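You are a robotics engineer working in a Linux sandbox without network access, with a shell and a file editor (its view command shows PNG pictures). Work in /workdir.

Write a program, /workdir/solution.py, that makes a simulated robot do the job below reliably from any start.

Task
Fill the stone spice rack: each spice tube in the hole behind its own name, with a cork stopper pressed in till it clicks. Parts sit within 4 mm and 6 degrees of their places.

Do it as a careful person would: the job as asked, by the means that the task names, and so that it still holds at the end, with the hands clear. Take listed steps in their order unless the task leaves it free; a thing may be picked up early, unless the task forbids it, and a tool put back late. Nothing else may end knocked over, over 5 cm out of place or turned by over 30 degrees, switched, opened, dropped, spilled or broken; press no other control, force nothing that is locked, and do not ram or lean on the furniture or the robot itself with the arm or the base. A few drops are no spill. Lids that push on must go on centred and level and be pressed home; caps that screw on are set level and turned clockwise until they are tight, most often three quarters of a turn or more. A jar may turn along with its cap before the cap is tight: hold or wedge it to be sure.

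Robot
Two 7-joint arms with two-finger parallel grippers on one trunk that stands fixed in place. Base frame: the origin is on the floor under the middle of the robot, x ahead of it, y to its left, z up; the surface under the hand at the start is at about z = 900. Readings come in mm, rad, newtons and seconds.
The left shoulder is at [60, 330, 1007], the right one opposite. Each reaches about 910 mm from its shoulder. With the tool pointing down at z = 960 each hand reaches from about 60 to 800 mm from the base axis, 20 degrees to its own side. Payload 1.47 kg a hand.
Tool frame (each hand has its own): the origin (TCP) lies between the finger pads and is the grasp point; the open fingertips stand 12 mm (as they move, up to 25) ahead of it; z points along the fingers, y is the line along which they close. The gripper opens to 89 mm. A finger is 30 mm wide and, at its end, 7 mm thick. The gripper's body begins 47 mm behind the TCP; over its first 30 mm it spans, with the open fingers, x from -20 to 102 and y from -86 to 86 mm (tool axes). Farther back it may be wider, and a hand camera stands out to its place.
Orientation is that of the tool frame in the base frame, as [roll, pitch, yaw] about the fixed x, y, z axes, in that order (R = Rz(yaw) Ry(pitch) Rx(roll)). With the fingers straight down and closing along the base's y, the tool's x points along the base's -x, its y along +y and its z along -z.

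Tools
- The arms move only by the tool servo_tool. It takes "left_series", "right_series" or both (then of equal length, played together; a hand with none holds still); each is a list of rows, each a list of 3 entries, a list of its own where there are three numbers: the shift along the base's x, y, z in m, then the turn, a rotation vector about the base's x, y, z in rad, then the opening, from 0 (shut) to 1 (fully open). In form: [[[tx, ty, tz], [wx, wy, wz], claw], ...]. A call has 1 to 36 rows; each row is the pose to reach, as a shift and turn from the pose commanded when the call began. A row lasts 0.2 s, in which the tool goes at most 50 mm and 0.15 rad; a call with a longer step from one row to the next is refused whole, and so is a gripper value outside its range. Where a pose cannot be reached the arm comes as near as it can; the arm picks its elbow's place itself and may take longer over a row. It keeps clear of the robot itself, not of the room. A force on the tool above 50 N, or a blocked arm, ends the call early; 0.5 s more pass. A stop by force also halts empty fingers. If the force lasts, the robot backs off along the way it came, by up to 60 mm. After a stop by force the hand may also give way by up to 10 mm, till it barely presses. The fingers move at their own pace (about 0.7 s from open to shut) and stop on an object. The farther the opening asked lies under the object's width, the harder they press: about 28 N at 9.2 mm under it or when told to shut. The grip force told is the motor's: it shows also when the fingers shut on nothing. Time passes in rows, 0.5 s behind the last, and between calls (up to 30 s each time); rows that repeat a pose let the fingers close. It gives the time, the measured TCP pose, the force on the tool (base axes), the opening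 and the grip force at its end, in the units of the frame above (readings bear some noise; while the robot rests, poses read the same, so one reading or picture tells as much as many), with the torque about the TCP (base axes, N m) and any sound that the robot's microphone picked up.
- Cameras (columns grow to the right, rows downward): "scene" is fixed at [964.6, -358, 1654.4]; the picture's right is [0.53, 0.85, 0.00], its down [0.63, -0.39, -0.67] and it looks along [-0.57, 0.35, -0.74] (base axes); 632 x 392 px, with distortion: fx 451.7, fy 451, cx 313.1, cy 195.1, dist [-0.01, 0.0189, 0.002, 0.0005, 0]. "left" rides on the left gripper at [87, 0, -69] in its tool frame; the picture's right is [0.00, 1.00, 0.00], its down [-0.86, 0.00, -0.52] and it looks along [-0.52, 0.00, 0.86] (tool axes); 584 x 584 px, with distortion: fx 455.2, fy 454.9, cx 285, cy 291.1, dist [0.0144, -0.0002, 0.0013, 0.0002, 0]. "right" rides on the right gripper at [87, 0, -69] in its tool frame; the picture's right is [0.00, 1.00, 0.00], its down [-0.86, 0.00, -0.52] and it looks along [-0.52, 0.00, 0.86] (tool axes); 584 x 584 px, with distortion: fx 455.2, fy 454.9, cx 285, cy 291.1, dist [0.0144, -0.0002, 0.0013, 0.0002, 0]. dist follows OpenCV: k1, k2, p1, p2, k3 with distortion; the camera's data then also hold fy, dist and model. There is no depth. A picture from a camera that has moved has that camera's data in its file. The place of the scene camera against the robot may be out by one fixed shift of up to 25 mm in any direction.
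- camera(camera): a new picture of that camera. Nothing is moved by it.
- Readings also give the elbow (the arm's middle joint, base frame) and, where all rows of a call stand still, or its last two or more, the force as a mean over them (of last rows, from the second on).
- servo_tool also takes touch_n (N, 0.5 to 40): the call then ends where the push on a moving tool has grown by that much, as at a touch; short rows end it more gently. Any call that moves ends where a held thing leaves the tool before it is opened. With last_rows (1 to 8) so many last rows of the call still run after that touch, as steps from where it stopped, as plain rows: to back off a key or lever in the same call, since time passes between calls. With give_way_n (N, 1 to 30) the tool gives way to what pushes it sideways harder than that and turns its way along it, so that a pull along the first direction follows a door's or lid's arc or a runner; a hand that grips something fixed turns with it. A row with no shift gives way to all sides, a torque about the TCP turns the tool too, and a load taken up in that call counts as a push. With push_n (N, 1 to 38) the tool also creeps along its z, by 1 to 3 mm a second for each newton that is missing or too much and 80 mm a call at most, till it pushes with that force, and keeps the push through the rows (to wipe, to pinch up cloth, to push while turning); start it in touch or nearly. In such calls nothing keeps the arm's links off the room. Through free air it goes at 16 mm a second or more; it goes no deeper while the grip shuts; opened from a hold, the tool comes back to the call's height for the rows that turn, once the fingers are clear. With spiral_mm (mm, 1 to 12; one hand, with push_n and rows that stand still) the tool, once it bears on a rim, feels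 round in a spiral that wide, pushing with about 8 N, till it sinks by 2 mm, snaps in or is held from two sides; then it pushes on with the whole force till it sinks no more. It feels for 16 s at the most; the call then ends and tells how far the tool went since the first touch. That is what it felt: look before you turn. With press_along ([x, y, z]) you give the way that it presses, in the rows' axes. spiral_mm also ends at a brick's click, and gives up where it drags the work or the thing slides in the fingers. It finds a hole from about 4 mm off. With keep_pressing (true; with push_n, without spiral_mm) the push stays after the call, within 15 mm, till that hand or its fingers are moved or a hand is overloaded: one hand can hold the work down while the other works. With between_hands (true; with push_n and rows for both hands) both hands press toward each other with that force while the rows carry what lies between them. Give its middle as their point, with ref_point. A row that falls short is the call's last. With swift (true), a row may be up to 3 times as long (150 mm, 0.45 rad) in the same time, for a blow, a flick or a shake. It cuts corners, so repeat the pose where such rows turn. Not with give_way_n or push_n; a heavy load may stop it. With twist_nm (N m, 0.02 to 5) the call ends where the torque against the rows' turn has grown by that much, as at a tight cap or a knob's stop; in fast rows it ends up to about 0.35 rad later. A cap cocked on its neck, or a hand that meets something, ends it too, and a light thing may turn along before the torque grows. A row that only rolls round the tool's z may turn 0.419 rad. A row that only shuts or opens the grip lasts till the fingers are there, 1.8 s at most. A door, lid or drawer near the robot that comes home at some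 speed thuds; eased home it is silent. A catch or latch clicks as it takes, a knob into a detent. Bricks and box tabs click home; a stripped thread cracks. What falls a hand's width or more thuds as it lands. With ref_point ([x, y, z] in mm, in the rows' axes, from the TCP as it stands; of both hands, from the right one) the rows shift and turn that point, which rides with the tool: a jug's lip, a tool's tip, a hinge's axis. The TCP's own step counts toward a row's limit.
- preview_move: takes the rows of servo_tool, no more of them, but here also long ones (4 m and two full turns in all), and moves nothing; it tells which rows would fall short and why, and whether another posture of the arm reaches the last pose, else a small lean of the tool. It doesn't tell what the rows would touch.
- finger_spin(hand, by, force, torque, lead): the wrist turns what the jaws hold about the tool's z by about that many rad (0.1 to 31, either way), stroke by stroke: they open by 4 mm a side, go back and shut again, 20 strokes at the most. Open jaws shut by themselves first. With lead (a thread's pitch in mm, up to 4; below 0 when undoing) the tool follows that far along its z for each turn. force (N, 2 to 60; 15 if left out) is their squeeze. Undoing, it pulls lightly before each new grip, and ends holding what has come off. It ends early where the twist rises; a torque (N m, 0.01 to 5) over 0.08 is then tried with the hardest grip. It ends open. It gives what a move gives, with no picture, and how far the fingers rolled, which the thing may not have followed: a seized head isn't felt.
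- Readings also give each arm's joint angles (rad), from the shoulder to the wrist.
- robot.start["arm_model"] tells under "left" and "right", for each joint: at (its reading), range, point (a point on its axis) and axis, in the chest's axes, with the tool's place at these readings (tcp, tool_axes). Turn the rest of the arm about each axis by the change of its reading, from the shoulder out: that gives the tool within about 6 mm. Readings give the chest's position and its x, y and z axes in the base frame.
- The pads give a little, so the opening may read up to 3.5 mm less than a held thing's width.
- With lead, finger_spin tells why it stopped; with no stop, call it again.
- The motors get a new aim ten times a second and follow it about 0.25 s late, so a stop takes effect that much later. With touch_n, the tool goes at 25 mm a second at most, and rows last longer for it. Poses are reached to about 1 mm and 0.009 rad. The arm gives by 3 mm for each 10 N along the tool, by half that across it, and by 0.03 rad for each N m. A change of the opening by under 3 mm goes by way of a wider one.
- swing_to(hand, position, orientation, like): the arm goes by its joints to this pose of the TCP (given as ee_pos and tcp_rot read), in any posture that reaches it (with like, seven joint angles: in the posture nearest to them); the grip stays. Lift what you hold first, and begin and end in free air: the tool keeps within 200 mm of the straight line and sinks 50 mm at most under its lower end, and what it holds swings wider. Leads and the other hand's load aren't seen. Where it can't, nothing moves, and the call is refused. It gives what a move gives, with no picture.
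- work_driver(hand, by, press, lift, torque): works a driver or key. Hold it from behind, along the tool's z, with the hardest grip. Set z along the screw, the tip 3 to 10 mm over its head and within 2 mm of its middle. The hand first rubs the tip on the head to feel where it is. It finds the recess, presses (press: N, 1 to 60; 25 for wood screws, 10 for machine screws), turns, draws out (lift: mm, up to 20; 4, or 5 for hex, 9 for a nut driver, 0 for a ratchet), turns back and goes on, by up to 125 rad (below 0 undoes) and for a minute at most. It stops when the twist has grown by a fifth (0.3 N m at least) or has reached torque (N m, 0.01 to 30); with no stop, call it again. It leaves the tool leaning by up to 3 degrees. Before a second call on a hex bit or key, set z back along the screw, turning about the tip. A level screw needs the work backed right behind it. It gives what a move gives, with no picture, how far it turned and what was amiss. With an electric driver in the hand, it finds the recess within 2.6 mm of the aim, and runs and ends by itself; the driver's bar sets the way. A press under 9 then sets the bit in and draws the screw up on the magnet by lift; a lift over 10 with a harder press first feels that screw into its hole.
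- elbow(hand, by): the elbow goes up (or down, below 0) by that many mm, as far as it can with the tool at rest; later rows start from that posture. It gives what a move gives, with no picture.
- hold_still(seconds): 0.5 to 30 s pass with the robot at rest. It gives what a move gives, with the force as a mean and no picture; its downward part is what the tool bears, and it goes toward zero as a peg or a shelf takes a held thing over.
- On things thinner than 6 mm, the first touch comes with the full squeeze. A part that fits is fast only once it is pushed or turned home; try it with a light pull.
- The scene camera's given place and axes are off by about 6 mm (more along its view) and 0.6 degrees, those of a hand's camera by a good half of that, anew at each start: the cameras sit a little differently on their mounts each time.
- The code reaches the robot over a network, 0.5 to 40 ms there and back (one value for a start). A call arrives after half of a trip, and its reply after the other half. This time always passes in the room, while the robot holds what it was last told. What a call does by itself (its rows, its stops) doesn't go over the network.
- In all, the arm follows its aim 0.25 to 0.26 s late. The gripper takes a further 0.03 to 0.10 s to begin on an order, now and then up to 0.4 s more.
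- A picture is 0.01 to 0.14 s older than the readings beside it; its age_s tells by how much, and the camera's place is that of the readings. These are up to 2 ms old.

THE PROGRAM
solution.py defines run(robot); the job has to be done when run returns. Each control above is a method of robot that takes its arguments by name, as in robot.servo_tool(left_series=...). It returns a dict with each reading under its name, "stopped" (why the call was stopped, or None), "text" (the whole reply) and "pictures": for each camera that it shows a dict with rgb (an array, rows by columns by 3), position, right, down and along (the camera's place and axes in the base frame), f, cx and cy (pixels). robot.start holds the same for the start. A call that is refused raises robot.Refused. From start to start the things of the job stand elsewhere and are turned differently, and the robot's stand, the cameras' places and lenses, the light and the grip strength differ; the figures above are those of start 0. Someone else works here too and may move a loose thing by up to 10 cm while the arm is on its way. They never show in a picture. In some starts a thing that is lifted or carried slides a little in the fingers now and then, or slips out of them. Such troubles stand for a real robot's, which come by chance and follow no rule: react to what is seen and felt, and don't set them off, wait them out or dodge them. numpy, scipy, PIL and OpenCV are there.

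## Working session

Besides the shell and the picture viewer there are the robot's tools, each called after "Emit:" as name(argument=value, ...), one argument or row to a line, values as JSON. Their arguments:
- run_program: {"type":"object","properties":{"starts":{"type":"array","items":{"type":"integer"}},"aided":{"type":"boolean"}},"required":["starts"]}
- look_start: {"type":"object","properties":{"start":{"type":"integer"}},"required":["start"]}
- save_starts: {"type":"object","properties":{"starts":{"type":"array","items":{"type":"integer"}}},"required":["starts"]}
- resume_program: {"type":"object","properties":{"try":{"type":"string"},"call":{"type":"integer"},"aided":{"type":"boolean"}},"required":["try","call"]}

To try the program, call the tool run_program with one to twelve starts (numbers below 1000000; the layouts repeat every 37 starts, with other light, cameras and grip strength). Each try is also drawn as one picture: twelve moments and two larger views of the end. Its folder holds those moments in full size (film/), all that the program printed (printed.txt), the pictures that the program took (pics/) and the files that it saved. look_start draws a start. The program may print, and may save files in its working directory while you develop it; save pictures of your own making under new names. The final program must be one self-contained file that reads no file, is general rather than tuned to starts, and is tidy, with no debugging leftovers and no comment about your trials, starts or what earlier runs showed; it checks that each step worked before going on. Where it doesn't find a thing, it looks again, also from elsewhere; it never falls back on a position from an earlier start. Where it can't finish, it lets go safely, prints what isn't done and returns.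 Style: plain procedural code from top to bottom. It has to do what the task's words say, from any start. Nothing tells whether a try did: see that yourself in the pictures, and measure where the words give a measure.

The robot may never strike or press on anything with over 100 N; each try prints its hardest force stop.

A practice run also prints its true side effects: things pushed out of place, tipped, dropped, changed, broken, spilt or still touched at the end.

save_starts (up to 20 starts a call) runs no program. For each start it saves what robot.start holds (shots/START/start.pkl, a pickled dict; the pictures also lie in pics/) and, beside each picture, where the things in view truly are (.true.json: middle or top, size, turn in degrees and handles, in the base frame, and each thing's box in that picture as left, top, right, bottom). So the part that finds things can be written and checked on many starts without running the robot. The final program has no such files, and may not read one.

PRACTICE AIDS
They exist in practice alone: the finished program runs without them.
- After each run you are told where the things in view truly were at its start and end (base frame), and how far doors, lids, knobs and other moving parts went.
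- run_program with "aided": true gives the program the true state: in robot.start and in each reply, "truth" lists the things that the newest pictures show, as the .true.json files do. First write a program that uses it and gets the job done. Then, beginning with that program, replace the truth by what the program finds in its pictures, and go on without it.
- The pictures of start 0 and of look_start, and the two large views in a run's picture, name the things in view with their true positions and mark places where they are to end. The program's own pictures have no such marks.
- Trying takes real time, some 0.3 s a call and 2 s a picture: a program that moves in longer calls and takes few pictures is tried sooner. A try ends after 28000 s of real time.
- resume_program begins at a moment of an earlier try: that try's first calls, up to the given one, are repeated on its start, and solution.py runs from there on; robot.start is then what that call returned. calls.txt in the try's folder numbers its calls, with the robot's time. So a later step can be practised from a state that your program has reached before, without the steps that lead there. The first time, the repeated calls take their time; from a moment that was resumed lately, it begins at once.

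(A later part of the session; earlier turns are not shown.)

```bash
cd /workdir && cat src/40_seeing.py src/45_fallen.py
```

```text
# ---------------------------------------------------------------- finding the things


def standing(job, part=None):
    """The tubes and corks whose place is known, other than those in a hand."""
    held = [id(grip["thing"]) for grip in job["held"].values() if grip]
    return [thing for thing in job["things"] if id(thing) not in held and part in (None, thing["part"])]


def loose(job, part):
    return [thing for thing in standing(job, part) if thing["hole"] is None]


def in_hole(job, part, hole):
    return next((thing for thing in standing(job, part) if thing["hole"] == hole), None)


def forget(job, thing):
    job["things"] = [other for other in job["things"] if other is not thing]


def set_rack(job, pose):
    job["rack"] = pose
    for thing in standing(job):
        if thing["hole"] is not None:
            thing["foot"] = hole_place(pose, thing["hole"], thing["part"]["seat"])


def look(job, hand):
    picture = job["robot"].camera(camera=hand)["pictures"][hand]
    log_picture(job, hand, picture)
    return make_view(picture, job["mount"][hand], finger_gap(job, hand))


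def look_at(job, hand, point, height, heading=None, tilt=LOOK_TILT):
    """A picture with this point in its middle, as far as the arm reaches; height is that of the TCP."""
    axes = tool_axes(bearing(hand, point) if heading is None else heading,
                     held_tilt(job, hand) if job["held"][hand] else tilt)
    camera, sight = axes @ CAMERA_AT, axes @ CAMERA_AXES[:, 2]
    travel(job, hand, point - camera + sight * (height + camera[2] - point[2]) / sight[2], axes)
    stay(job, hand)
    return look(job, hand)


def without(view, job, things, rack=False):
    """The view with these things, what the hands hold and, if asked, the rack marked as hidden."""
    view = {**view, "free": view["free"].copy()}
    rods = [(thing["part"], thing["foot"], UP) for thing in things]
    rods += [(held["part"], *held_pose(job, hand)) for hand, held in job["held"].items() if held]
    for part, foot, axis in rods:
        ring = (part["radius"] + 1) * flat_ring(12)
        blank_out(view, np.vstack([foot + ring, foot + ring + part["height"] * axis]))
    if rack:
        corners = RACK_HALF * [(1, 1), (1, -1), (-1, 1), (-1, -1)]
        blank_out(view, np.vstack([on_body(job["rack"], corners, z) for z in (TABLE, RACK_TOP)]))
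    return view


def racked(job):
    return [thing for thing in standing(job) if thing["hole"] is not None]


def empty_holes(job):
    return [hole for hole in range(7) if not in_hole(job, TUBE, hole)]


def labels_agree(view, pose, names):
    """Whether the labels in view fit their names better than those of their neighbours."""
    colours = label_colours(view, pose)
    shown = [k for k in range(7) if colours[k] is not None]
    misfit = [np.mean([min(colour_gap(colours[k], LABELS[names[k + shift]]), 1.0) if 0 <= k + shift < 7 else 0.5
                       for k in shown] or [0]) for shift in (0, -2, -1, 1, 2)]
    return np.argmin(misfit) == 0


def check_rack(job, view, trust=0.0):
    """Refines the rack's pose if the view shows the rack where it was; gives the edge marks, or None."""
    view = without(view, job, standing(job, TUBE))
    pose, marks, share = fit_rack(view, job["rack"], empty_holes(job), trust)
    log("check_rack", pose - job["rack"], round(share, 2), 0 if marks is None else len(marks[0]))
    if share < 0.65 or not labels_agree(view, pose, job["names"]):
        return None
    set_rack(job, pose)
    return marks


def shows_rack(job, view):
    """Whether enough of the rack's edges lie in the view to tell if it has moved."""
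    points = on_body(job["rack"], rack_outline(empty_holes(job))[0], RACK_TOP)
    return (sample(without(view, job, standing(job, TUBE)), "free", points) > 0.99).sum() > 40


def settle_rack(job, view, rough):
    """Fixes the rack's pose near a rough one, which may be out by whole holes; reads its labels the first time."""
    best = (0, None, None)
    for slip in (0, 1, -1, 2, -2):
        pose = rough + PITCH * slip * flat(rough[2])
        tubes = [{**thing, "foot": hole_place(pose, thing["hole"], thing["part"]["seat"])} for thing in racked(job)]
        clear = without(view, job, tubes)
        pose, marks, share = fit_rack(clear, pose, empty_holes(job))
        colours, names = label_colours(clear, pose), job["names"]
        if not names and all(colour is not None for colour in colours) and overhang(clear, pose) < 0.15:
            names = name_colours(colours, list(LABELS))
        log("find_rack", slip, pose, round(share, 2), bool(names), marks and len(marks[0]), overhang(clear, pose))
        if share > 0.65 and len(marks[0]) > best[0] and names and labels_agree(clear, pose, names):
            best = (len(marks[0]), pose, names)
    if best[2]:
        job["names"] = best[2]
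        set_rack(job, best[1])
        log_truth(job, "rack", best[1])
    return bool(best[2])


def find_rack(job, hand):
    """Looks for the rack from high up, from several places if need be."""
    middle = job["rack"][:2] if job["names"] else np.array([600, 0])
    for shift in ((0, 0), (0, 130), (0, -130), (130, 0), (-100, 0), (0, 260), (0, -260)):
        aim = at_height(middle + shift, RACK_TOP)
        for _ in range(2):
            view = look_at(job, hand, aim, SURVEY_HEIGHT)
            rough = search_rack(without(view, job, []), aim, 200, job["names"])
            if settle_rack(job, view, rough):
                return
            aim = at_height(rough, RACK_TOP) - 60 * flat(bearing(hand, rough))
    raise Setback("the rack is not to be seen")


def calibrate(job, hand):
    """Works out how the hand's camera sits on its mount from pictures of the rack taken in several attitudes."""
    stations = [(0, 130, 0.0, 31), (0, 0, 0.8, 35), (90, 0, 0.3, 43), (-90, 0, -0.2, 22), (0, 0, -0.8, 35),
                (30, 40, -0.4, 45)]
    sightings = []
    for along, higher, turn, tilt in stations * 4:
        before = job["rack"]
        point = on_body(before, (along, 0), RACK_TOP)
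        view = look_at(job, hand, point, FREE_HEIGHT + higher, bearing(hand, point) + turn, np.radians(tilt))
        marks = check_rack(job, view)
        if marks is not None:
            sightings.append((view, marks))
        else:
            find_rack(job, hand)
        if np.linalg.norm((job["rack"] - before) * [1, 1, 150]) > 14:
            sightings = []
        if len(sightings) >= len(stations):
            mount, pose, misfit = solve_mount(sightings, job["rack"])
            log("mount", hand, mount[:3], np.degrees(mount[3:]), round(misfit, 2))
            if misfit < 0.7:
                job["mount"][hand] = mount
                set_rack(job, pose)
                log_truth(job, "rack", pose)
                return
            sightings.pop(0)
    raise Setback(f"the {hand} camera could not be checked against the rack")


def wood_colour(view):
    rgb = view["rgb"][::4, ::4][view["free"][::4, ::4] > 0.99]
    warm = (np.abs(tint(rgb)) > 0.2) & (np.abs(np.angle(tint(rgb)) - 0.4) < 0.4)
    return np.median(rgb[warm] if warm.sum() > 200 else rgb, 0)


def name_costs(view, foot, others, names):
    """For each name, how badly it fits the label and the spice of the tube that stands here among the others."""
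    points = skin(TUBE, view["at"], foot, UP)
    rays, spokes = unit(view["at"] - points), (points - foot) * [1, 1, 0]
    shown = sample(view, "free", points) > 0.99
    for other in others:
        for z in other[2] + np.linspace(0, TUBE["height"], 12):
            crossing = points + rays * ((z - points[:, 2]) / rays[:, 2])[:, None]
            shown &= (z < points[:, 2]) | (np.linalg.norm((crossing - other)[:, :2], axis=1) > TUBE["radius"] + 2)
    label = shown & ((rays * spokes).sum(1) > 1.4) & (np.abs(points[:, 2] - foot[2] - 63) < 17) \
        & (np.linalg.norm(spokes, axis=1) > 13)
    spice = shown & (np.linalg.norm(spokes, axis=1) < 10)
    costs = np.zeros(len(names))
    for k, (patch, percentile, spread) in enumerate([(label, 50, (0.11, 0.06, 0.25)), (spice, 70, (0.16, 0.1, 0.2))]):
        if patch.sum() > 20 + 40 * k:
            seen = np.percentile(sample(view, "rgb", points[patch]), percentile, axis=0)
            wanted = np.array([LOOKS[name][k] for name in names], float)
            hue, shade = tint(seen) - tint(wanted), np.log((seen.max() + 1) / wood_colour(view).max() * max(WOOD) / wanted.max(1))
            costs += 4 * np.log1p(((np.c_[hue.real, hue.imag, shade] / spread) ** 2).sum(1) / 4)
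    return costs


def name_tubes(job, views, feet, names):
    """A name for each of these tubes, and how much worse the next best choice of names would fit."""
    costs = np.zeros((len(feet), len(names)))
    for row, foot in zip(costs, feet):
        for view in views:
            if fit_standing([view], TUBE["band"], foot, (1.5,))[1] > 0.35:
                row += name_costs(view, foot, [other for other in feet if other is not foot], names)
        for tube in loose(job, TUBE):
            row[names.index(tube["name"])] -= 10 * (np.linalg.norm(tube["foot"] - foot) < 3)
    rows, best = linear_sum_assignment(costs)
    rivals = [costs + 1e3 * np.outer(rows == row, np.arange(len(names)) == best[row]) for row in rows]
    margin = min(rival[linear_sum_assignment(rival)].sum() for rival in rivals) - costs[rows, best].sum()
    return [names[k] for k in best], margin


def spot_tubes(views, middle, span):
    """The feet of upright tubes that at least two of the views agree on, the clearest first."""
    found = []
    grid = level_grid(middle, span, 1.25, HOLE_FLOOR + TUBE["band"][2] - 4)
    for top in peaks(ring_map(views, grid, TUBE["band"][0]), grid, 0.25, 24, 24):
        foot, share = fit_standing(views, TUBE["band"], at_height(top, HOLE_FLOOR - 4), (4.0, 2.5, 1.5), rise=4.0)
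        shares = sorted(fit_standing([view], TUBE["band"], foot, (1.5,))[1] for view in views)
        log("spot_tube", foot, round(share, 2), np.round(shares, 2)) if shares[-2] > 0.3 else 0
        if share > 0.42 and shares[-2] > 0.4 and TABLE - 4 < foot[2] < HOLE_FLOOR + 4 \
                and all(np.linalg.norm(foot - other) > 22 for _, other in found):
            found.append((share, at_height(foot, HOLE_FLOOR if foot[2] > TABLE + 3 else TABLE)))
    return [foot for _, foot in sorted(found, key=lambda pair: -pair[0])]


def find_tubes(job):
    """Finds the upright tubes that are not in the rack yet, and looks until it can tell them apart."""
    names = [name for name in job["names"] if all(thing.get("name") != name for thing in racked(job))]
    middle = np.mean([thing["foot"] for thing in loose(job, TUBE)] or [(550, 250, 0)], 0)
    views, feet, found, margin = [], [], [], 0
    for shift in ((0, 30), (-60, -70), (70, -40), (-80, 40), (40, -150), (130, 40), (-120, -120), (0, -280)):
        view = look_at(job, "left", at_height(middle[:2] + shift, TABLE), SURVEY_HEIGHT - 50)
        views.append(without(view, job, racked(job), rack=True))
        fresh = spot_tubes(views[-3:], middle, 280) if len(views) > 1 else []
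        feet = (fresh + [foot for foot in feet if all(np.linalg.norm(foot - new) > 22 for new in fresh)])[:len(names)]
        if feet:
            found, margin = name_tubes(job, views, feet, names)
            middle = np.mean(feet, 0)
        log("find_tubes", len(feet), len(names), margin)
        if len(feet) == len(names) and margin > 12:
            break
    if feet and margin < 3:
        raise Setback("the tubes can't be told apart")
    job["things"] = racked(job) + loose(job, CORK)
    for name, foot in zip(found, feet):
        job["things"].append({"part": TUBE, "name": name, "foot": foot, "hole": None})
        log_truth(job, name + " tube", foot)
    job["sockets"] = [foot for foot in feet if foot[2] > TABLE] + job["sockets"][:7]


def woody(view, points):
    """The share of these points, of those in view, that show the warm colours of wood and cork."""
    colour, free = tint(sample(view, "rgb", points)), sample(view, "free", points)
    return (free * (np.abs(colour) > 0.13) * (np.abs(np.angle(colour) - 0.4) < 0.55)).sum() / (free.sum() + 1e-6)


def spot_corks(job, view, middle, span):
    """The feet of the corks that stand on the table round this point."""
    view = without(view, job, standing(job, TUBE) + racked(job), rack=True)
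    grid = level_grid(middle, span, 1.25, TABLE + CORK["band"][2])
    found = []
    for top in peaks(ring_map([view], grid, CORK["radius"]), grid, 0.45, 26, 14):
        foot, share = fit_standing([view], CORK["band"], at_height(top, TABLE))
        log("spot_cork", foot, round(share, 2), woody(view, top + 8 * flat_ring(12)), woody(view, foot + 30 * flat_ring(24)))
        if share > 0.4 and woody(view, top + 8 * flat_ring(12)) > 0.7 and woody(view, foot + 30 * flat_ring(24)) > 0.5:
            found.append(foot)
    return found


def note_corks(job, view, middle, span):
    """Brings the list of corks up to date with what this view shows."""
    feet = spot_corks(job, view, middle, span)
    clear = without(view, job, standing(job, TUBE) + racked(job), rack=True)
    for cork in loose(job, CORK):
        rim = cork["foot"] + CORK["height"] * UP + CORK["radius"] * flat_ring(12)
        if any(np.linalg.norm(foot - cork["foot"]) < 25 for foot in feet):
            cork["foot"] = feet.pop(int(np.argmin([np.linalg.norm(foot - cork["foot"]) for foot in feet])))
        elif np.abs(rim - middle)[:, :2].max() < span and sample(clear, "free", rim).min() > 0.99:
            forget(job, cork)
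    job["things"] += [{"part": CORK, "foot": foot, "hole": None} for foot in feet]


def note_pots(job, views):
    """Notes big round things, so that the hands keep away from them."""
    grid = level_grid((700, -200), 520, 2.5, TABLE)
    clear = [without(view, job, standing(job), rack=True) for view in views]
    for middle in peaks(ring_map(clear, grid, POT_RADIUS), grid, 0.28, 2 * POT_RADIUS, 3):
        others = np.array([thing["foot"] for thing in standing(job)] + job["pots"] + [at_height(job["rack"], TABLE)])
        if np.linalg.norm(others - middle, axis=1).min() > POT_RADIUS and middle[0] > others[:, 0].min():
            job["pots"].append(middle)
            log("pot", middle)


def find_corks(job):
    """Looks over the table until it has found a cork for each tube that lacks one."""
    wanted = sum(not in_hole(job, CORK, hole) for hole in range(7))
    views = []
    for spot in ((600, -290), (470, -270), (600, -60), (700, -330), (480, -430), (480, -60), (560, 170)):
        views.append(look_at(job, "right" if spot[1] < 0 else "left", at_height(spot, TABLE), SURVEY_HEIGHT))
        note_corks(job, views[-1], at_height(spot, TABLE), 340)
        if len(views) > 1 and len(loose(job, CORK)) >= wanted:
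            break
    note_pots(job, views)
    log_truth(job, "cork", [cork["foot"] for cork in loose(job, CORK)])
    if not loose(job, CORK):
        raise Setback("no cork is to be seen")


def held_pose(job, hand):
    """Foot and axis of what the hand holds."""
    place, axes = hand_pose(job, hand)
    return place + axes @ job["held"][hand]["foot"], axes @ job["held"][hand]["axis"]


def skin(part, eye, foot, axis):
    """Points on the opaque surfaces of a part that show from the eye."""
    radius, low, high, _ = part["band"]
    near = unit(np.cross(np.cross(axis, eye - foot + 1e-3), axis))
    spokes = flat_ring(72) @ np.array([near, np.cross(axis, near), axis])
    facing = spokes[spokes @ (eye - foot) > radius + 2]
    wall = (foot + radius * facing + np.arange(low, high, 1.5)[:, None, None] * axis).reshape(-1, 3)
    top = np.vstack([foot + part["top"] * axis + r * spokes[::int(14 / r)] for r in np.arange(1, radius - 1, 1.0)])
    opening = top + (eye - top) * (max(high - part["top"], 0) / ((eye - top) @ axis))[:, None]
    return np.vstack([wall, top[np.linalg.norm(np.cross(opening - foot, axis), axis=1) < radius]])


def detail(view):
    """The view with a layer that has its fine pattern alone, free of light and shade."""
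    pattern = cv2.GaussianBlur(view["log"], (0, 0), 1.0) - cv2.GaussianBlur(view["log"], (0, 0), 3.0)
    return {**view, "detail": np.tanh(pattern / 0.04)}


def note_hold(job, hand, thing, view):
    """Records how a part that has just been gripped lies in the hand, and what it looks like there."""
    part, (place, axes) = thing["part"], hand_pose(job, hand)
    foot, _ = fit_standing([view], part["band"], thing["foot"], (1.0, 0.5))
    log("note_hold", (foot - thing["foot"]) @ axes, (foot - place) @ axes)
    points = skin(part, view["at"], foot, UP)
    job["held"][hand] = {"thing": thing, "part": part,
                         "foot": (foot - place) @ axes * [1, 0, 1], "axis": unit(UP @ axes * [1, 0, 1]),
                         "gripped": (place, axes, foot, UP), "camera": {key: view[key] for key in ("at", "axes")},
                         "skin": points, "pattern": sample(detail(view), "detail", points)}


def see_held(job, hand, view):
    """Finds how far the part has slid and turned in the fingers, by its pattern and outline as they were at first."""
    held = job["held"][hand]
    part, (place, axes, foot, axis), view = held["part"], held["gripped"], {**detail(view), **held["camera"]}
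    middle, ways = foot + axis * part["height"] / 2, np.array([np.cross(axis, axes[:, 1]), axes[:, 1], -axis])
    outline, across = band_outline(view["at"], foot, axis, *part["band"])

    def moved(points, slides):
        turns = Rotation.from_rotvec(slides[:, 3:] * ways[1]).as_matrix().transpose(0, 2, 1)
        return (points - middle) @ turns + (middle + slides[:, :3] @ ways)[:, None]

    def likeness(slides, every):
        seen = sample(view, "detail", moved(held["skin"][::every], slides)).reshape(len(slides), -1)
        return (unit(seen) @ unit(held["pattern"][::every].ravel())
                + outline_score(view, moved(outline[::2], slides), across[::2])
                - np.abs(slides) @ [0.04, 0.02, 0.003, 40 / part["height"]])

    steps = np.array([1.0, 0.5, 1.5, 0.02])
    slides = np.array(list(itertools.product(range(-3, 4), [0], range(-2, 16), range(-9, 10)))) * steps
    slides = slides[np.argsort(likeness(slides, 5))[-6:]]
    for scale in (0.5, 0.5, 0.25):
        slides = (slides[:, None] + scale * steps * list(itertools.product((0, -1, 1), repeat=4))).reshape(-1, 4)
        slides = slides[np.argsort(likeness(slides, 2))[-3:]]
    best, unmoved = likeness(np.array([slides[-1], np.zeros(4)]), 1)
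    slid = best > unmoved + (0.12 if best > 0.95 else 0.3)
    if best > 0.6:
        ends = (moved(np.array([foot, foot + axis]), slides[-1:] * slid)[0] - place) @ axes
        held["foot"], held["axis"] = ends[0] * [1, 0, 1], unit((ends[1] - ends[0]) * [1, 0, 1])
    log("see_held", slides[-1][:3], round(np.degrees(slides[-1][3]), 1), round(best, 2), round(unmoved, 2), "SLID" if slid else "")
    log_held(job, hand)
# ---------------------------------------------------------------- finding a part that has fallen


def standing_out(contrast, part):
    """Three numbers for a colour relative to the wood: how dark, how red and how yellow it is; a cork is just dark."""
    red, green, blue = np.moveaxis(contrast, -1, 0)
    numbers = np.stack([np.maximum(-red - 0.2, 0) / 0.4, (red - green) / 0.3, (green - blue) / 0.6], -1)
    return np.float32(np.clip(numbers, -1, 1) * ((1, 0.4, 0) if part is CORK else (0.7, 1, 1)))


def against_wood(view, part):
    """The view with a layer that tells how each pixel stands out from the table round it."""
    colour = view["log"] - np.log(wood_colour(view) + 14)
    hue = np.abs(colour - colour.mean(2, keepdims=True)).max(2, keepdims=True)
    wood = np.float32((hue < 0.2) & (np.abs(colour[..., :1]) < 0.25)) * view["free"][..., None]
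    around = cv2.GaussianBlur(colour * wood, (0, 0), 15) / (cv2.GaussianBlur(wood, (0, 0), 15)[..., None] + 0.02)
    return {**view, "contrast": standing_out(colour - around, part)}


def pieces(thing):
    """A part as cylinders along its axis, its band first: radius, lower and upper end, and how it stands out."""
    if thing["part"] is CORK:
        shapes = [(14.7, 14.7, 27, (105, 58, 30)), (11.2, 0, 14.7, (185, 130, 72))]
    else:
        shapes = [(13.5, 41.5, 86, 0.85 * np.array(LABELS[thing["name"]]) - (0, 0, 15)),
                  (13.3, 0, 41.5, 0.5 * np.add(LOOKS[thing["name"]][1], (130, 100, 85))),
                  (13.3, 86, 110, (175, 128, 90))]
    return [(*shape, standing_out(np.log(np.add(colour, 14) / np.add(WOOD, 14)), thing["part"]))
            for *shape, colour in shapes]


def band_height(part):
    return (part["band"][1] + part["band"][2]) / 2


def leaning(heading, lean):
    return np.sin(lean) * flat(heading) + np.cos(lean) * UP


def portrait(eye, thing, foot, axis):
    """Points that cover a part and a margin round it as seen from the eye, and what to expect at each."""
    middle, size = foot + axis * thing["part"]["height"] / 2, thing["part"]["height"] / 2 + 12
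    side = unit(np.cross(eye - middle, axis + 1e-3))
    cells = level_grid((0, 0), 1, 1 / 12, 0).reshape(-1, 3)
    points = middle + 25 * cells[:, :1] * side + size * cells[:, 1:2] * unit(np.cross(eye - middle, side))
    rays = (points - foot)[:, None] + np.arange(-40, 40)[:, None] * unit(points - eye)[:, None]
    heights = rays @ axis
    radii = np.sqrt(np.maximum((rays ** 2).sum(-1) - heights ** 2, 0))
    wanted, nearest = np.zeros_like(points), np.full(len(points), np.inf)
    for radius, low, high, looks in pieces(thing):
        inside = (radii < radius) & (heights > low) & (heights < high)
        hit = inside.any(1) & (inside.argmax(1) < nearest)
        wanted[hit], nearest[hit] = looks, inside.argmax(1)[hit]
    return points, wanted


def likeness_at(view, thing, middle, axis, shifts):
    """How well (up to 1) the view shows the part with its band's middle here, for each of the shifts."""
    points, wanted = portrait(view["at"], thing, middle - axis * band_height(thing["part"]), axis)
    pixels = project(view, points) + (project(view, middle + shifts) - project(view, middle))[:, None]
    seen, free = read_pixels(view["contrast"], pixels), read_pixels(view["free"], pixels)[..., None]
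    seen = (seen - (seen * free).sum(1, keepdims=True) / (free.sum(1, keepdims=True) + 1e-6)) * free
    seen, wanted = seen.reshape(len(shifts), -1), (wanted - wanted.mean(0)).ravel()
    return seen @ unit(wanted) / np.maximum(np.linalg.norm(seen, axis=1), 0.7 * np.linalg.norm(wanted))


def resting_guesses(views, thing, place):
    """Ways in which the part may rest near this place, the likeliest first: likeness, x, y, heading, lean, z."""
    shifts, guesses = level_grid((0, 0), 15, 2.5, 0).reshape(-1, 3), []
    for lean, height in thing["part"]["rests"]:
        for heading in np.arange(24) * np.pi / 12 if 0 < lean < np.pi else [0]:
            middle, axis = at_height(place, TABLE + height), leaning(heading, lean)
            likeness = np.mean([likeness_at(view, thing, middle, axis, shifts) for view in views], 0)
            guesses.append((likeness.max(), *(middle + shifts[likeness.argmax()])[:2], heading, lean, middle[2]))
    return sorted(guesses, reverse=True)


def fit_resting(views, thing, place):
    """The foot and axis of the part that the views show resting near this place, or None."""
    part, fits = thing["part"], []
    views = [against_wood(view, part) for view in views]
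    for _, x, y, heading, lean, z in resting_guesses(views, thing, place)[:10]:
        def pose_of(numbers):
            axis = leaning(numbers[2], lean)
            return at_height(numbers, z) - axis * band_height(part), axis

        numbers, share = fit_outline(views, part["band"], pose_of, [x, y, heading], (3.0, 1.5, 1.0), np.array([5, 5, 0.3]))
        foot, axis = pose_of(numbers)
        likeness = np.mean([likeness_at(view, thing, at_height(numbers, z), axis, np.zeros((1, 3))) for view in views])
        fits.append((likeness + share, foot, axis))
        log("fit_resting", round(likeness, 2), round(share, 2), numbers, lean)
    score, foot, axis = max(fits, key=lambda fit: fit[0])
    return (foot, axis) if score > 1.0 else None


def spot_strays(job, view, thing, middle):
    """Places where the view may show this part resting on the table, the likeliest first."""
    view = against_wood(without(view, job, standing(job), rack=True), thing["part"])
    grid, band = level_grid(middle, 280, 2.5, TABLE + 15), pieces(thing)[0][3]
    seen = sample(view, "contrast", grid) * sample(view, "free", grid)[..., None]
    like = np.clip(seen @ band / (band @ band), 0, 1) * (unit(seen) @ unit(band)) ** 2
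    foreign = np.clip(2 * np.linalg.norm(seen, axis=-1) - 0.6, 0, 1)
    blobs = cv2.GaussianBlur(like, (0, 0), 4) * (1 - cv2.GaussianBlur(foreign, (0, 0), 16)) ** 2
    guesses = sorted((resting_guesses([view], thing, place)[0] for place in peaks(blobs, grid, 0.06, 35, 6)), reverse=True)
    log("spot_strays", np.array(guesses))
    return [at_height(guess[1:], TABLE + 15) for guess in guesses if guess[0] > 0.55]
```

```bash
cd /workdir && cat src/50_planning.py src/60_handling.py
```

```text
# ---------------------------------------------------------------- choosing how to hold the hand


def box_points(low, high, spacing):
    """Points on the faces of a box."""
    lines = [np.linspace(a, b, int((b - a) / spacing) + 2) for a, b in zip(low, high)]
    points = np.array(list(itertools.product(*lines)))
    return points[((points == low) | (points == high)).any(1)]


def hand_points(gap):
    finger = np.vstack([box_points(low, high, 7) for low, high in finger_boxes(gap)])
    return np.vstack([finger, finger * [1, -1, 1]] + [box_points(low, high, 14) for low, high in HAND_BOXES])


def obstacles(job, *left_out):
    """What stands on the table as upright cylinders: x, y, radius, top."""
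    things = [thing for thing in standing(job) if all(thing is not other for other in left_out)]
    posts = [(*thing["foot"][:2], thing["part"]["radius"], thing["foot"][2] + thing["part"]["height"])
             for thing in things]
    posts += [(*on_body(job["rack"], (x, 0), 0)[:2], 41.5, RACK_TOP) for x in np.linspace(-140, 140, 9)]
    return np.array(posts + [(*socket[:2], 50, TABLE + 30) for socket in job["sockets"]])


def clearance(points, place, headings, posts):
    """For each heading, the least distance to the posts of points that are given relative to a place at heading 0."""
    heights, spokes = points[:, 2] + place[2], points[:, 0] + 1j * points[:, 1]
    least = np.full(len(headings), 50.0)
    for x, y, radius, top in posts:
        offset = complex(x - place[0], y - place[1])
        near = (heights < top + 15) & (np.abs(np.abs(spokes) - abs(offset)) < radius + 15)
        if near.any():
            aside = np.abs(spokes[near] - offset * np.exp(-1j * headings)[:, None]) - radius
            least = np.minimum(least, np.maximum(aside, heights[near] - top).min(1))
    return least


def foot_in_tool(part, tilt):
    """Where the foot of an upright part lies in the tool frame when it is gripped at this tilt."""
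    return np.array([-part["grip"] * np.sin(tilt), 0, part["ahead"] + part["grip"] * np.cos(tilt)])


def heading_costs(job, hand, foot, grip, tilt, points, posts):
    """How awkward each heading is for a hand that has a part's foot here (grip: that foot in the tool frame)."""
    axes = Rotation.from_rotvec(HEADINGS[:, None] * UP).as_matrix() @ tool_axes(0, tilt)
    places, pointing = foot - axes @ grip, axes[:, :, 2]
    span = np.maximum(stretch(hand, places, pointing), stretch(hand, places + 45 * UP, pointing))
    wrists = places - WRIST_BEHIND * pointing
    twist = np.abs(wrap(HEADINGS - bearing(hand, wrists.T)))
    outward = np.abs(wrists[:, 1]) - max(abs(SHOULDERS[hand][1]) + 70, abs(foot[1]) + 40)
    folded = 330 - np.linalg.norm((wrists - SHOULDERS[hand]) * [1, 1, 0.7], axis=1)
    cost = ((np.maximum(span - 585, 0) / 40) ** 2 + (twist / 1.5) ** 2 * (0.5 + 2 * np.sin(tilt) ** 2)
            + (np.maximum(outward, 0) / 30) ** 2 + (np.maximum(folded, 0) / 50) ** 2)
    parked = parking_place("left" if hand == "right" else "right")
    cost += (np.maximum(240 - np.linalg.norm((places - parked)[:, :2], axis=1), 0) / 40) ** 2
    for place, heading in job["balked"]:
        cost += 3 * (np.linalg.norm(place - foot) < 20) * np.exp(-((HEADINGS - heading) / 0.25) ** 2)
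    able = (span < ARM_SPAN) & (twist < 2.3) & (outward < 80)
    if able.any():
        points = (points - grip) @ tool_axes(0, tilt).T
        room = clearance(points, foot, HEADINGS[able], posts)
        pots = [(*pot[:2], POT_RADIUS + POT_HANDLE, POT_TOP) for pot in job["pots"]]
        cost[able] += np.where(room > 1.5, 4 * np.maximum(1 - room / 9, 0) ** 2, np.inf)
        cost[able] += np.clip(1 - clearance(points, foot, HEADINGS[able], pots) / 12, 0, 3) ** 2
    return np.where(able, cost, np.inf)


def grip_costs(job, hand, part, foot, gap, posts):
    """The cost of each tilt (rows) and heading (columns) for a grip on a part that stands here."""
    points = hand_points(gap)
    return np.array([heading_costs(job, hand, foot, foot_in_tool(part, tilt), tilt, points, posts) for tilt in TILTS])


def best_carry(take, put):
    """Cost, tilt and taking heading of the best way between two grips; the tilt stays the same on the way."""
    total = take.min(1) + put.min(1) + ((TILTS - np.radians(27)) / np.radians(20)) ** 2
    return total.min(), TILTS[total.argmin()], HEADINGS[take[total.argmin()].argmin()]


def taking_costs(job, hand, thing):
    return grip_costs(job, hand, thing["part"], thing["foot"], thing["part"]["open"], obstacles(job, thing))


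def seating_costs(job, hand, part, hole, *left_out):
    posts = obstacles(job, in_hole(job, TUBE, hole), *left_out)
    return grip_costs(job, hand, part, hole_place(job["rack"], hole, part["seat"]), part["loose"], posts)


def next_hole(job, part):
    """The open hole to fill next: the row is filled from the end that leaves the hands the most room."""
    holes = [hole for hole in range(7) if not in_hole(job, part, hole) and (part is TUBE or in_hole(job, TUBE, hole))]
    totals = []
    for sequence in (holes, holes[::-1]):
        sketch, total = {**job, "things": list(job["things"])}, 0
        for hole in sequence:
            costs = {hand: seating_costs(sketch, hand, part, hole) for hand in SHOULDERS}
            total += min(20, *(best_carry(0 * TILTS[:, None], costs[hand])[0]
                               + 4 * ((hand == "left") != (part is TUBE)) for hand in SHOULDERS))
            sketch["things"].append({"part": part, "hole": hole, "foot": hole_place(job["rack"], hole, part["seat"])})
        totals.append((total, sequence[0]))
    log("next_hole", totals)
    return min(totals)[1]


def free_spots(job, *left_out):
    """Places on the table, among the things on it and well clear of them; those between the hands come first."""
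    posts = np.vstack([obstacles(job, *left_out)] + [(*pot[:2], POT_RADIUS + POT_HANDLE, 0) for pot in job["pots"]])
    job["extent"] = cv2.convexHull(np.float32(np.vstack([job["extent"], obstacles(job)[:, :2]])))[:, 0]
    grid = level_grid((560, 0), 400, 20, TABLE).reshape(-1, 3)
    grid = grid[[cv2.pointPolygonTest(job["extent"], (x, y), True) > -15 for x, y, _ in grid]]
    room = (np.linalg.norm(grid[:, None, :2] - posts[:, :2], axis=2) - posts[:, 2]).min(1)
    farthest = np.max([np.linalg.norm(grid - shoulder, axis=1) for shoulder in SHOULDERS.values()], 0)
    return peaks(np.where(room > 30, np.minimum(room, 75) - 0.2 * farthest, -np.inf), grid, -1e3, 70, 5)


def plan_step(job, things, hole):
    """How to get one of the things on toward the hole: thing, hand, tilt, heading and a spot on the table or None.

    The way leads over a spot on the table where the hand that takes the thing can't seat it well with that grip.
    """
    part = things[0]["part"]
    seating = {hand: seating_costs(job, hand, part, hole) for hand in SHOULDERS}
    taking = [(thing, hand, taking_costs(job, hand, thing)) for thing in things for hand in SHOULDERS]
    plans = [(*best_carry(take + (hand != job["working"]), seating[hand]), thing, hand, None)
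             for thing, hand, take in taking]
    if min(plan[0] for plan in plans) > 6:
        thing, hand, take = min(taking, key=lambda option: option[2].min())
        for spot in free_spots(job, thing):
            there = {side: grip_costs(job, side, part, spot, part["open"], obstacles(job, thing)) for side in SHOULDERS}
            onward = min(best_carry(there[side], seating[side])[0] for side in SHOULDERS)
            cost, tilt, heading = best_carry(take, there[hand])
            plans.append((cost + onward + 4, tilt, heading, thing, hand, spot))
    cost, tilt, heading, thing, hand, spot = min(plans, key=lambda plan: plan[0])
    log("plan", hole, thing.get("name"), hand, round(cost, 1), np.degrees([tilt, heading]), spot)
    if not np.isfinite(cost):
        raise Setback("no hand can get there")
    return thing, hand, tilt, heading, spot


def held_tilt(job, hand):
    """The tilt at which the held part is upright."""
    return np.arctan2(job["held"][hand]["axis"][0], -job["held"][hand]["axis"][2])


def putting_heading(job, hand, foot, posts):
    """The best heading to bring the held part's foot down here with a clear way in, or None."""
    held, tilt = job["held"][hand], held_tilt(job, hand)
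    points = hand_points(held["part"]["loose"])
    costs = heading_costs(job, hand, foot, held["foot"], tilt, points, posts)
    ring = held["part"]["radius"] * flat_ring(16)
    for k in np.argsort(costs)[:np.isfinite(costs).sum()]:
        axes = tool_axes(HEADINGS[k], tilt)
        body = np.vstack([points @ axes.T, axes @ held["foot"] + ring])
        path = way_up(hand, foot - axes @ held["foot"] + 45 * UP, axes, safe_height(job, hand))
        if all(clearance(body, place, np.zeros(1), posts)[0] > 1.5 for place in path):
            log("putting", round(costs[k], 1), np.degrees([tilt, HEADINGS[k]]))
            return HEADINGS[k]
    return None
# ---------------------------------------------------------------- handling the parts


def refit(view, thing, slack, rise=0.01):
    """The foot of a thing that the view shows within this distance of its known place, or None."""
    radius, _, top, _ = thing["part"]["band"]
    grid = level_grid(thing["foot"], slack + radius + 6, 0.8, thing["foot"][2] + top)
    score = ring_map([view], grid, radius) * (np.linalg.norm((grid - thing["foot"])[..., :2], axis=-1) < slack)
    starts = [thing["foot"]] + [place - top * UP for place in peaks(score, grid, 0.2, 3, 2)]
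    foot, share = max((fit_standing([view], thing["part"]["band"], start, rise=rise) for start in starts),
                      key=lambda fit: fit[1])
    log("refit", thing.get("name"), foot - thing["foot"], round(share, 2))
    return foot if share > 0.45 and np.linalg.norm(foot - thing["foot"]) < slack else None


def is_that_tube(job, view, tube):
    """Whether the label and the spice in view may be those of this tube."""
    names = [other["name"] for other in standing(job, TUBE)]
    costs = name_costs(view, tube["foot"], [other["foot"] for other in standing(job, TUBE) if other is not tube], names)
    log("is_that_tube", costs[names.index(tube["name"])] - costs.min())
    return costs[names.index(tube["name"])] < costs.min() + 9


def take(job, hand, thing, tilt, heading):
    """Grips a standing part from above and lifts it."""
    part, axes = thing["part"], tool_axes(heading, tilt)
    grip = axes @ foot_in_tool(part, tilt)
    job["gap"][hand] = part["open"]
    travel(job, hand, thing["foot"] - grip, axes)
    job["balked"].append((thing["foot"], heading))
    for above in (55,) if part is TUBE else (150, 55):
        reach(job, hand, way_up(hand, thing["foot"] - grip + above * UP, axes, hand_pose(job, hand)[0][2])[::-1],
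              axes, touch_n=4)
        view = look(job, hand)
        if above > 100:
            note_corks(job, view, thing["foot"], 130)
        foot = refit(view, thing, 6 if part is TUBE else 12)
        if foot is None or (part is TUBE and not is_that_tube(job, view, thing)):
            job["balked"].pop()
            forget(job, thing)
            raise Setback("a part is no longer where it was")
        thing["foot"] = foot
        log_truth(job, thing.get("name", "cork"), foot)
    reach(job, hand, way_up(hand, foot - grip, axes, hand_pose(job, hand)[0][2])[-2::-1], axes, step=5, touch_n=4)
    set_gap(job, hand, 0)
    if abs(finger_gap(job, hand) - 2 * part["radius"] + 1) > 3:
        set_gap(job, hand, part["open"])
        forget(job, thing)
        raise Setback("the fingers did not close on the part")
    job["balked"].pop()
    note_hold(job, hand, thing, look(job, hand))
    rise(job, hand)


def foot_to(job, hand, foot, heading):
    """The TCP's place and axes that have the held part upright with its foot here."""
    axes = tool_axes(heading, held_tilt(job, hand))
    return foot - axes @ job["held"][hand]["foot"], axes


def come_down(job, hand, foot, heading):
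    place, axes = foot_to(job, hand, foot, heading)
    path = way_up(hand, place, axes, safe_height(job, hand))[::-1]
    travel(job, hand, path[0], axes)
    reach(job, hand, path, axes, touch_n=4)


def hover_over_hole(job, hand, hole):
    """Brings the held part just over its hole, looking at the rack and at the part on the way; gives the heading."""
    part = job["held"][hand]["part"]
    for _ in range(5):
        seat, tilt = hole_place(job["rack"], hole, part["seat"]), held_tilt(job, hand)
        heading = putting_heading(job, hand, seat, obstacles(job, in_hole(job, TUBE, hole)))
        if heading is None:
            raise Setback("the hand can't get to the hole with this grip")
        aim = on_body(job["rack"], 0.7 * HOLES[hole] - (0, 15), RACK_TOP) - 25 * flat(heading)
        view = look_at(job, hand, aim, safe_height(job, hand), heading)
        see_held(job, hand, view)
        if check_rack(job, view) is None:
            find_rack(job, hand)
        if np.linalg.norm(hole_place(job["rack"], hole, seat[2]) - seat) > 5 or abs(held_tilt(job, hand) - tilt) > 0.06:
            continue
        come_down(job, hand, hole_place(job["rack"], hole, mouth_height(part) + 18), heading)
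        view = look(job, hand)
        see_held(job, hand, view)
        if check_rack(job, view, trust=3.0) is not None or not shows_rack(job, view):
            log_truth(job, "rack", job["rack"])
            return heading
    raise Setback("the rack could not be made out from close by")


def mouth_height(part):
    """The height of the opening that a part goes into."""
    return RACK_TOP if part is TUBE else HOLE_FLOOR + TUBE["height"]


def foot_height(job, hand):
    return held_pose(job, hand)[0][2]


def lower(job, hand, z, force):
    """Lowers the held part straight down until its foot is at this height or it meets this force."""
    move(job, hand, hand_pose(job, hand)[0] - (foot_height(job, hand) - z) * UP, step=2.5, settle=0, touch_n=force)
    check_hold(job, hand)
    log("lower", round(foot_height(job, hand), 1))


def feel_for_opening(job, hand):
    stay(job, hand, push_n=8, spiral_mm=5, press_along=[0, 0, -1])
    check_hold(job, hand)
    log("spiral", round(foot_height(job, hand), 1))


def insert(job, hand, hole, heading):
    """Puts the held part into its opening, feeling for it if need be. Tells whether it went home."""
    part = job["held"][hand]["part"]
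    mouth = mouth_height(part)
    reach(job, hand, *foot_to(job, hand, hole_place(job["rack"], hole, mouth + 6) + DEV_MISS(), heading), settle=2, touch_n=4)
    job["clicked"] = False
    lower(job, hand, part["seat"] - 6, 3)
    if foot_height(job, hand) > mouth - 8 and not job["clicked"]:
        feel_for_opening(job, hand)
    for force in (7, 12):
        high = foot_height(job, hand) - part["seat"]
        if high < mouth - 8 - part["seat"] and (high > 2.5 if part is TUBE else force == 7 or not job["clicked"]):
            lower(job, hand, part["seat"] - force, force)
    high = foot_height(job, hand) - part["seat"]
    return -4 < high < 8 if part is TUBE else job["clicked"]


def let_go(job, hand, foot, hole):
    held = job["held"][hand]
    set_gap(job, hand, held["part"]["loose"])
    job["held"][hand] = None
    held["thing"].update(foot=foot, hole=hole)
    rise(job, hand)
    return held["thing"]


def is_seated(job, hand, thing):
    """Whether a look from beside the row shows the part upright in its place."""
    aside = 75 * flat(job["rack"][2] + np.pi / 2)
    aside *= np.sign(aside @ (SHOULDERS[hand] - thing["foot"]) + 1e-9)
    for side in (1, -1, 1):
        view = look_at(job, hand, thing["foot"] + side * aside, FREE_HEIGHT, attitude(hand_pose(job, hand)[1])[0])
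        moved = check_rack(job, view) is None
        foot, share = fit_standing([view], thing["part"]["band"], thing["foot"])
        log("is_seated", foot - thing["foot"], round(share, 2))
        if share > 0.45 and np.linalg.norm(foot - thing["foot"]) < 3:
            return True
        if moved:
            find_rack(job, hand)
    return False


def seat(job, hand, hole):
    """Seats the held tube in this hole, or presses the held cork into the tube there."""
    part = job["held"][hand]["part"]
    for _ in range(4):
        if insert(job, hand, hole, hover_over_hole(job, hand, hole)):
            thing = let_go(job, hand, hole_place(job["rack"], hole, part["seat"]), hole)
            if not is_seated(job, hand, thing):
                forget(job, thing)
                raise Setback("a part does not sit where it was put")
            return
        rise(job, hand)
    raise Setback("a part would not go in")


def set_down(job, hand, spots):
    """Stands the held part on the table at the first of the spots that the hand can get to."""
    for spot in spots:
        heading = putting_heading(job, hand, spot, obstacles(job))
        if heading is None:
            continue
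        come_down(job, hand, spot + 45 * UP, heading)
        see_held(job, hand, look(job, hand))
        reach(job, hand, *foot_to(job, hand, spot + 10 * UP, heading), step=5, touch_n=4)
        lower(job, hand, TABLE - 5, 3)
        if abs(foot_height(job, hand) - TABLE) < 4:
            let_go(job, hand, at_height(held_pose(job, hand)[0], TABLE), None)
            return
        rise(job, hand)
    raise Setback("there is no place to put the part down")


# ---------------------------------------------------------------- the job


def do_next(job):
    """Does the next step of the job."""
    if not job["names"] or job["unsure"]:
        find_rack(job, "left" if empty_holes(job) else "right")
    for hand in ("right", "left"):
        if not job["mount"][hand].any():
            calibrate(job, hand)
        if job["held"][hand]:
            set_down(job, hand, free_spots(job))
    if not job["surveyed"]:
        find_tubes(job)
        find_corks(job)
        job["surveyed"] = True
    elif job["unsure"]:
        (find_tubes if empty_holes(job) else find_corks)(job)
    job["unsure"] = False
    part = TUBE if empty_holes(job) else CORK
    hole = next_hole(job, part)
    things = [thing for thing in loose(job, part) if part is CORK or thing["name"] == job["names"][hole]]
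    if not things:
        (find_tubes if part is TUBE else find_corks)(job)
        return
    thing, hand, tilt, heading, spot = plan_step(job, things, hole)
    take(job, hand, thing, tilt, heading)
    if spot is None:
        seat(job, hand, hole)
    else:
        set_down(job, hand, [spot] + free_spots(job))


def left_to_do(job):
    if not job["names"]:
        return ["the rack was not found"]
    return [f"the {name} tube is not " + ("corked" if in_hole(job, TUBE, hole) else "in the rack")
            for hole, name in enumerate(job["names"]) if not in_hole(job, CORK, hole)]


def run(robot):
    job = {"robot": robot, "now": dict(robot.start), "working": None, "clicked": False,
           "gap": dict.fromkeys(SHOULDERS, FULL_GAP), "held": dict.fromkeys(SHOULDERS),
           "mount": dict.fromkeys(SHOULDERS, np.zeros(6)), "rack": None, "names": None, "things": [],
           "sockets": [], "pots": [], "extent": np.zeros((0, 2)), "balked": [], "surveyed": False, "unsure": False}
    for hand in ("right", "left"):
        unfold(job, hand)
    setbacks = 0
    while left_to_do(job) and setbacks < 4:
        try:
            placed = len(racked(job))
            do_next(job)
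            setbacks *= len(racked(job)) <= placed
        except (Setback, robot.Refused) as trouble:
            print("Setback:", trouble)
            log("SETBACK", trouble)
            log_setback(job, trouble)
            setbacks += 1
            job["unsure"] = True
    for hand in SHOULDERS:
        park(job, hand)
    print("Not done: " + "; ".join(left_to_do(job)) if left_to_do(job) else "The rack is filled and corked.")
```

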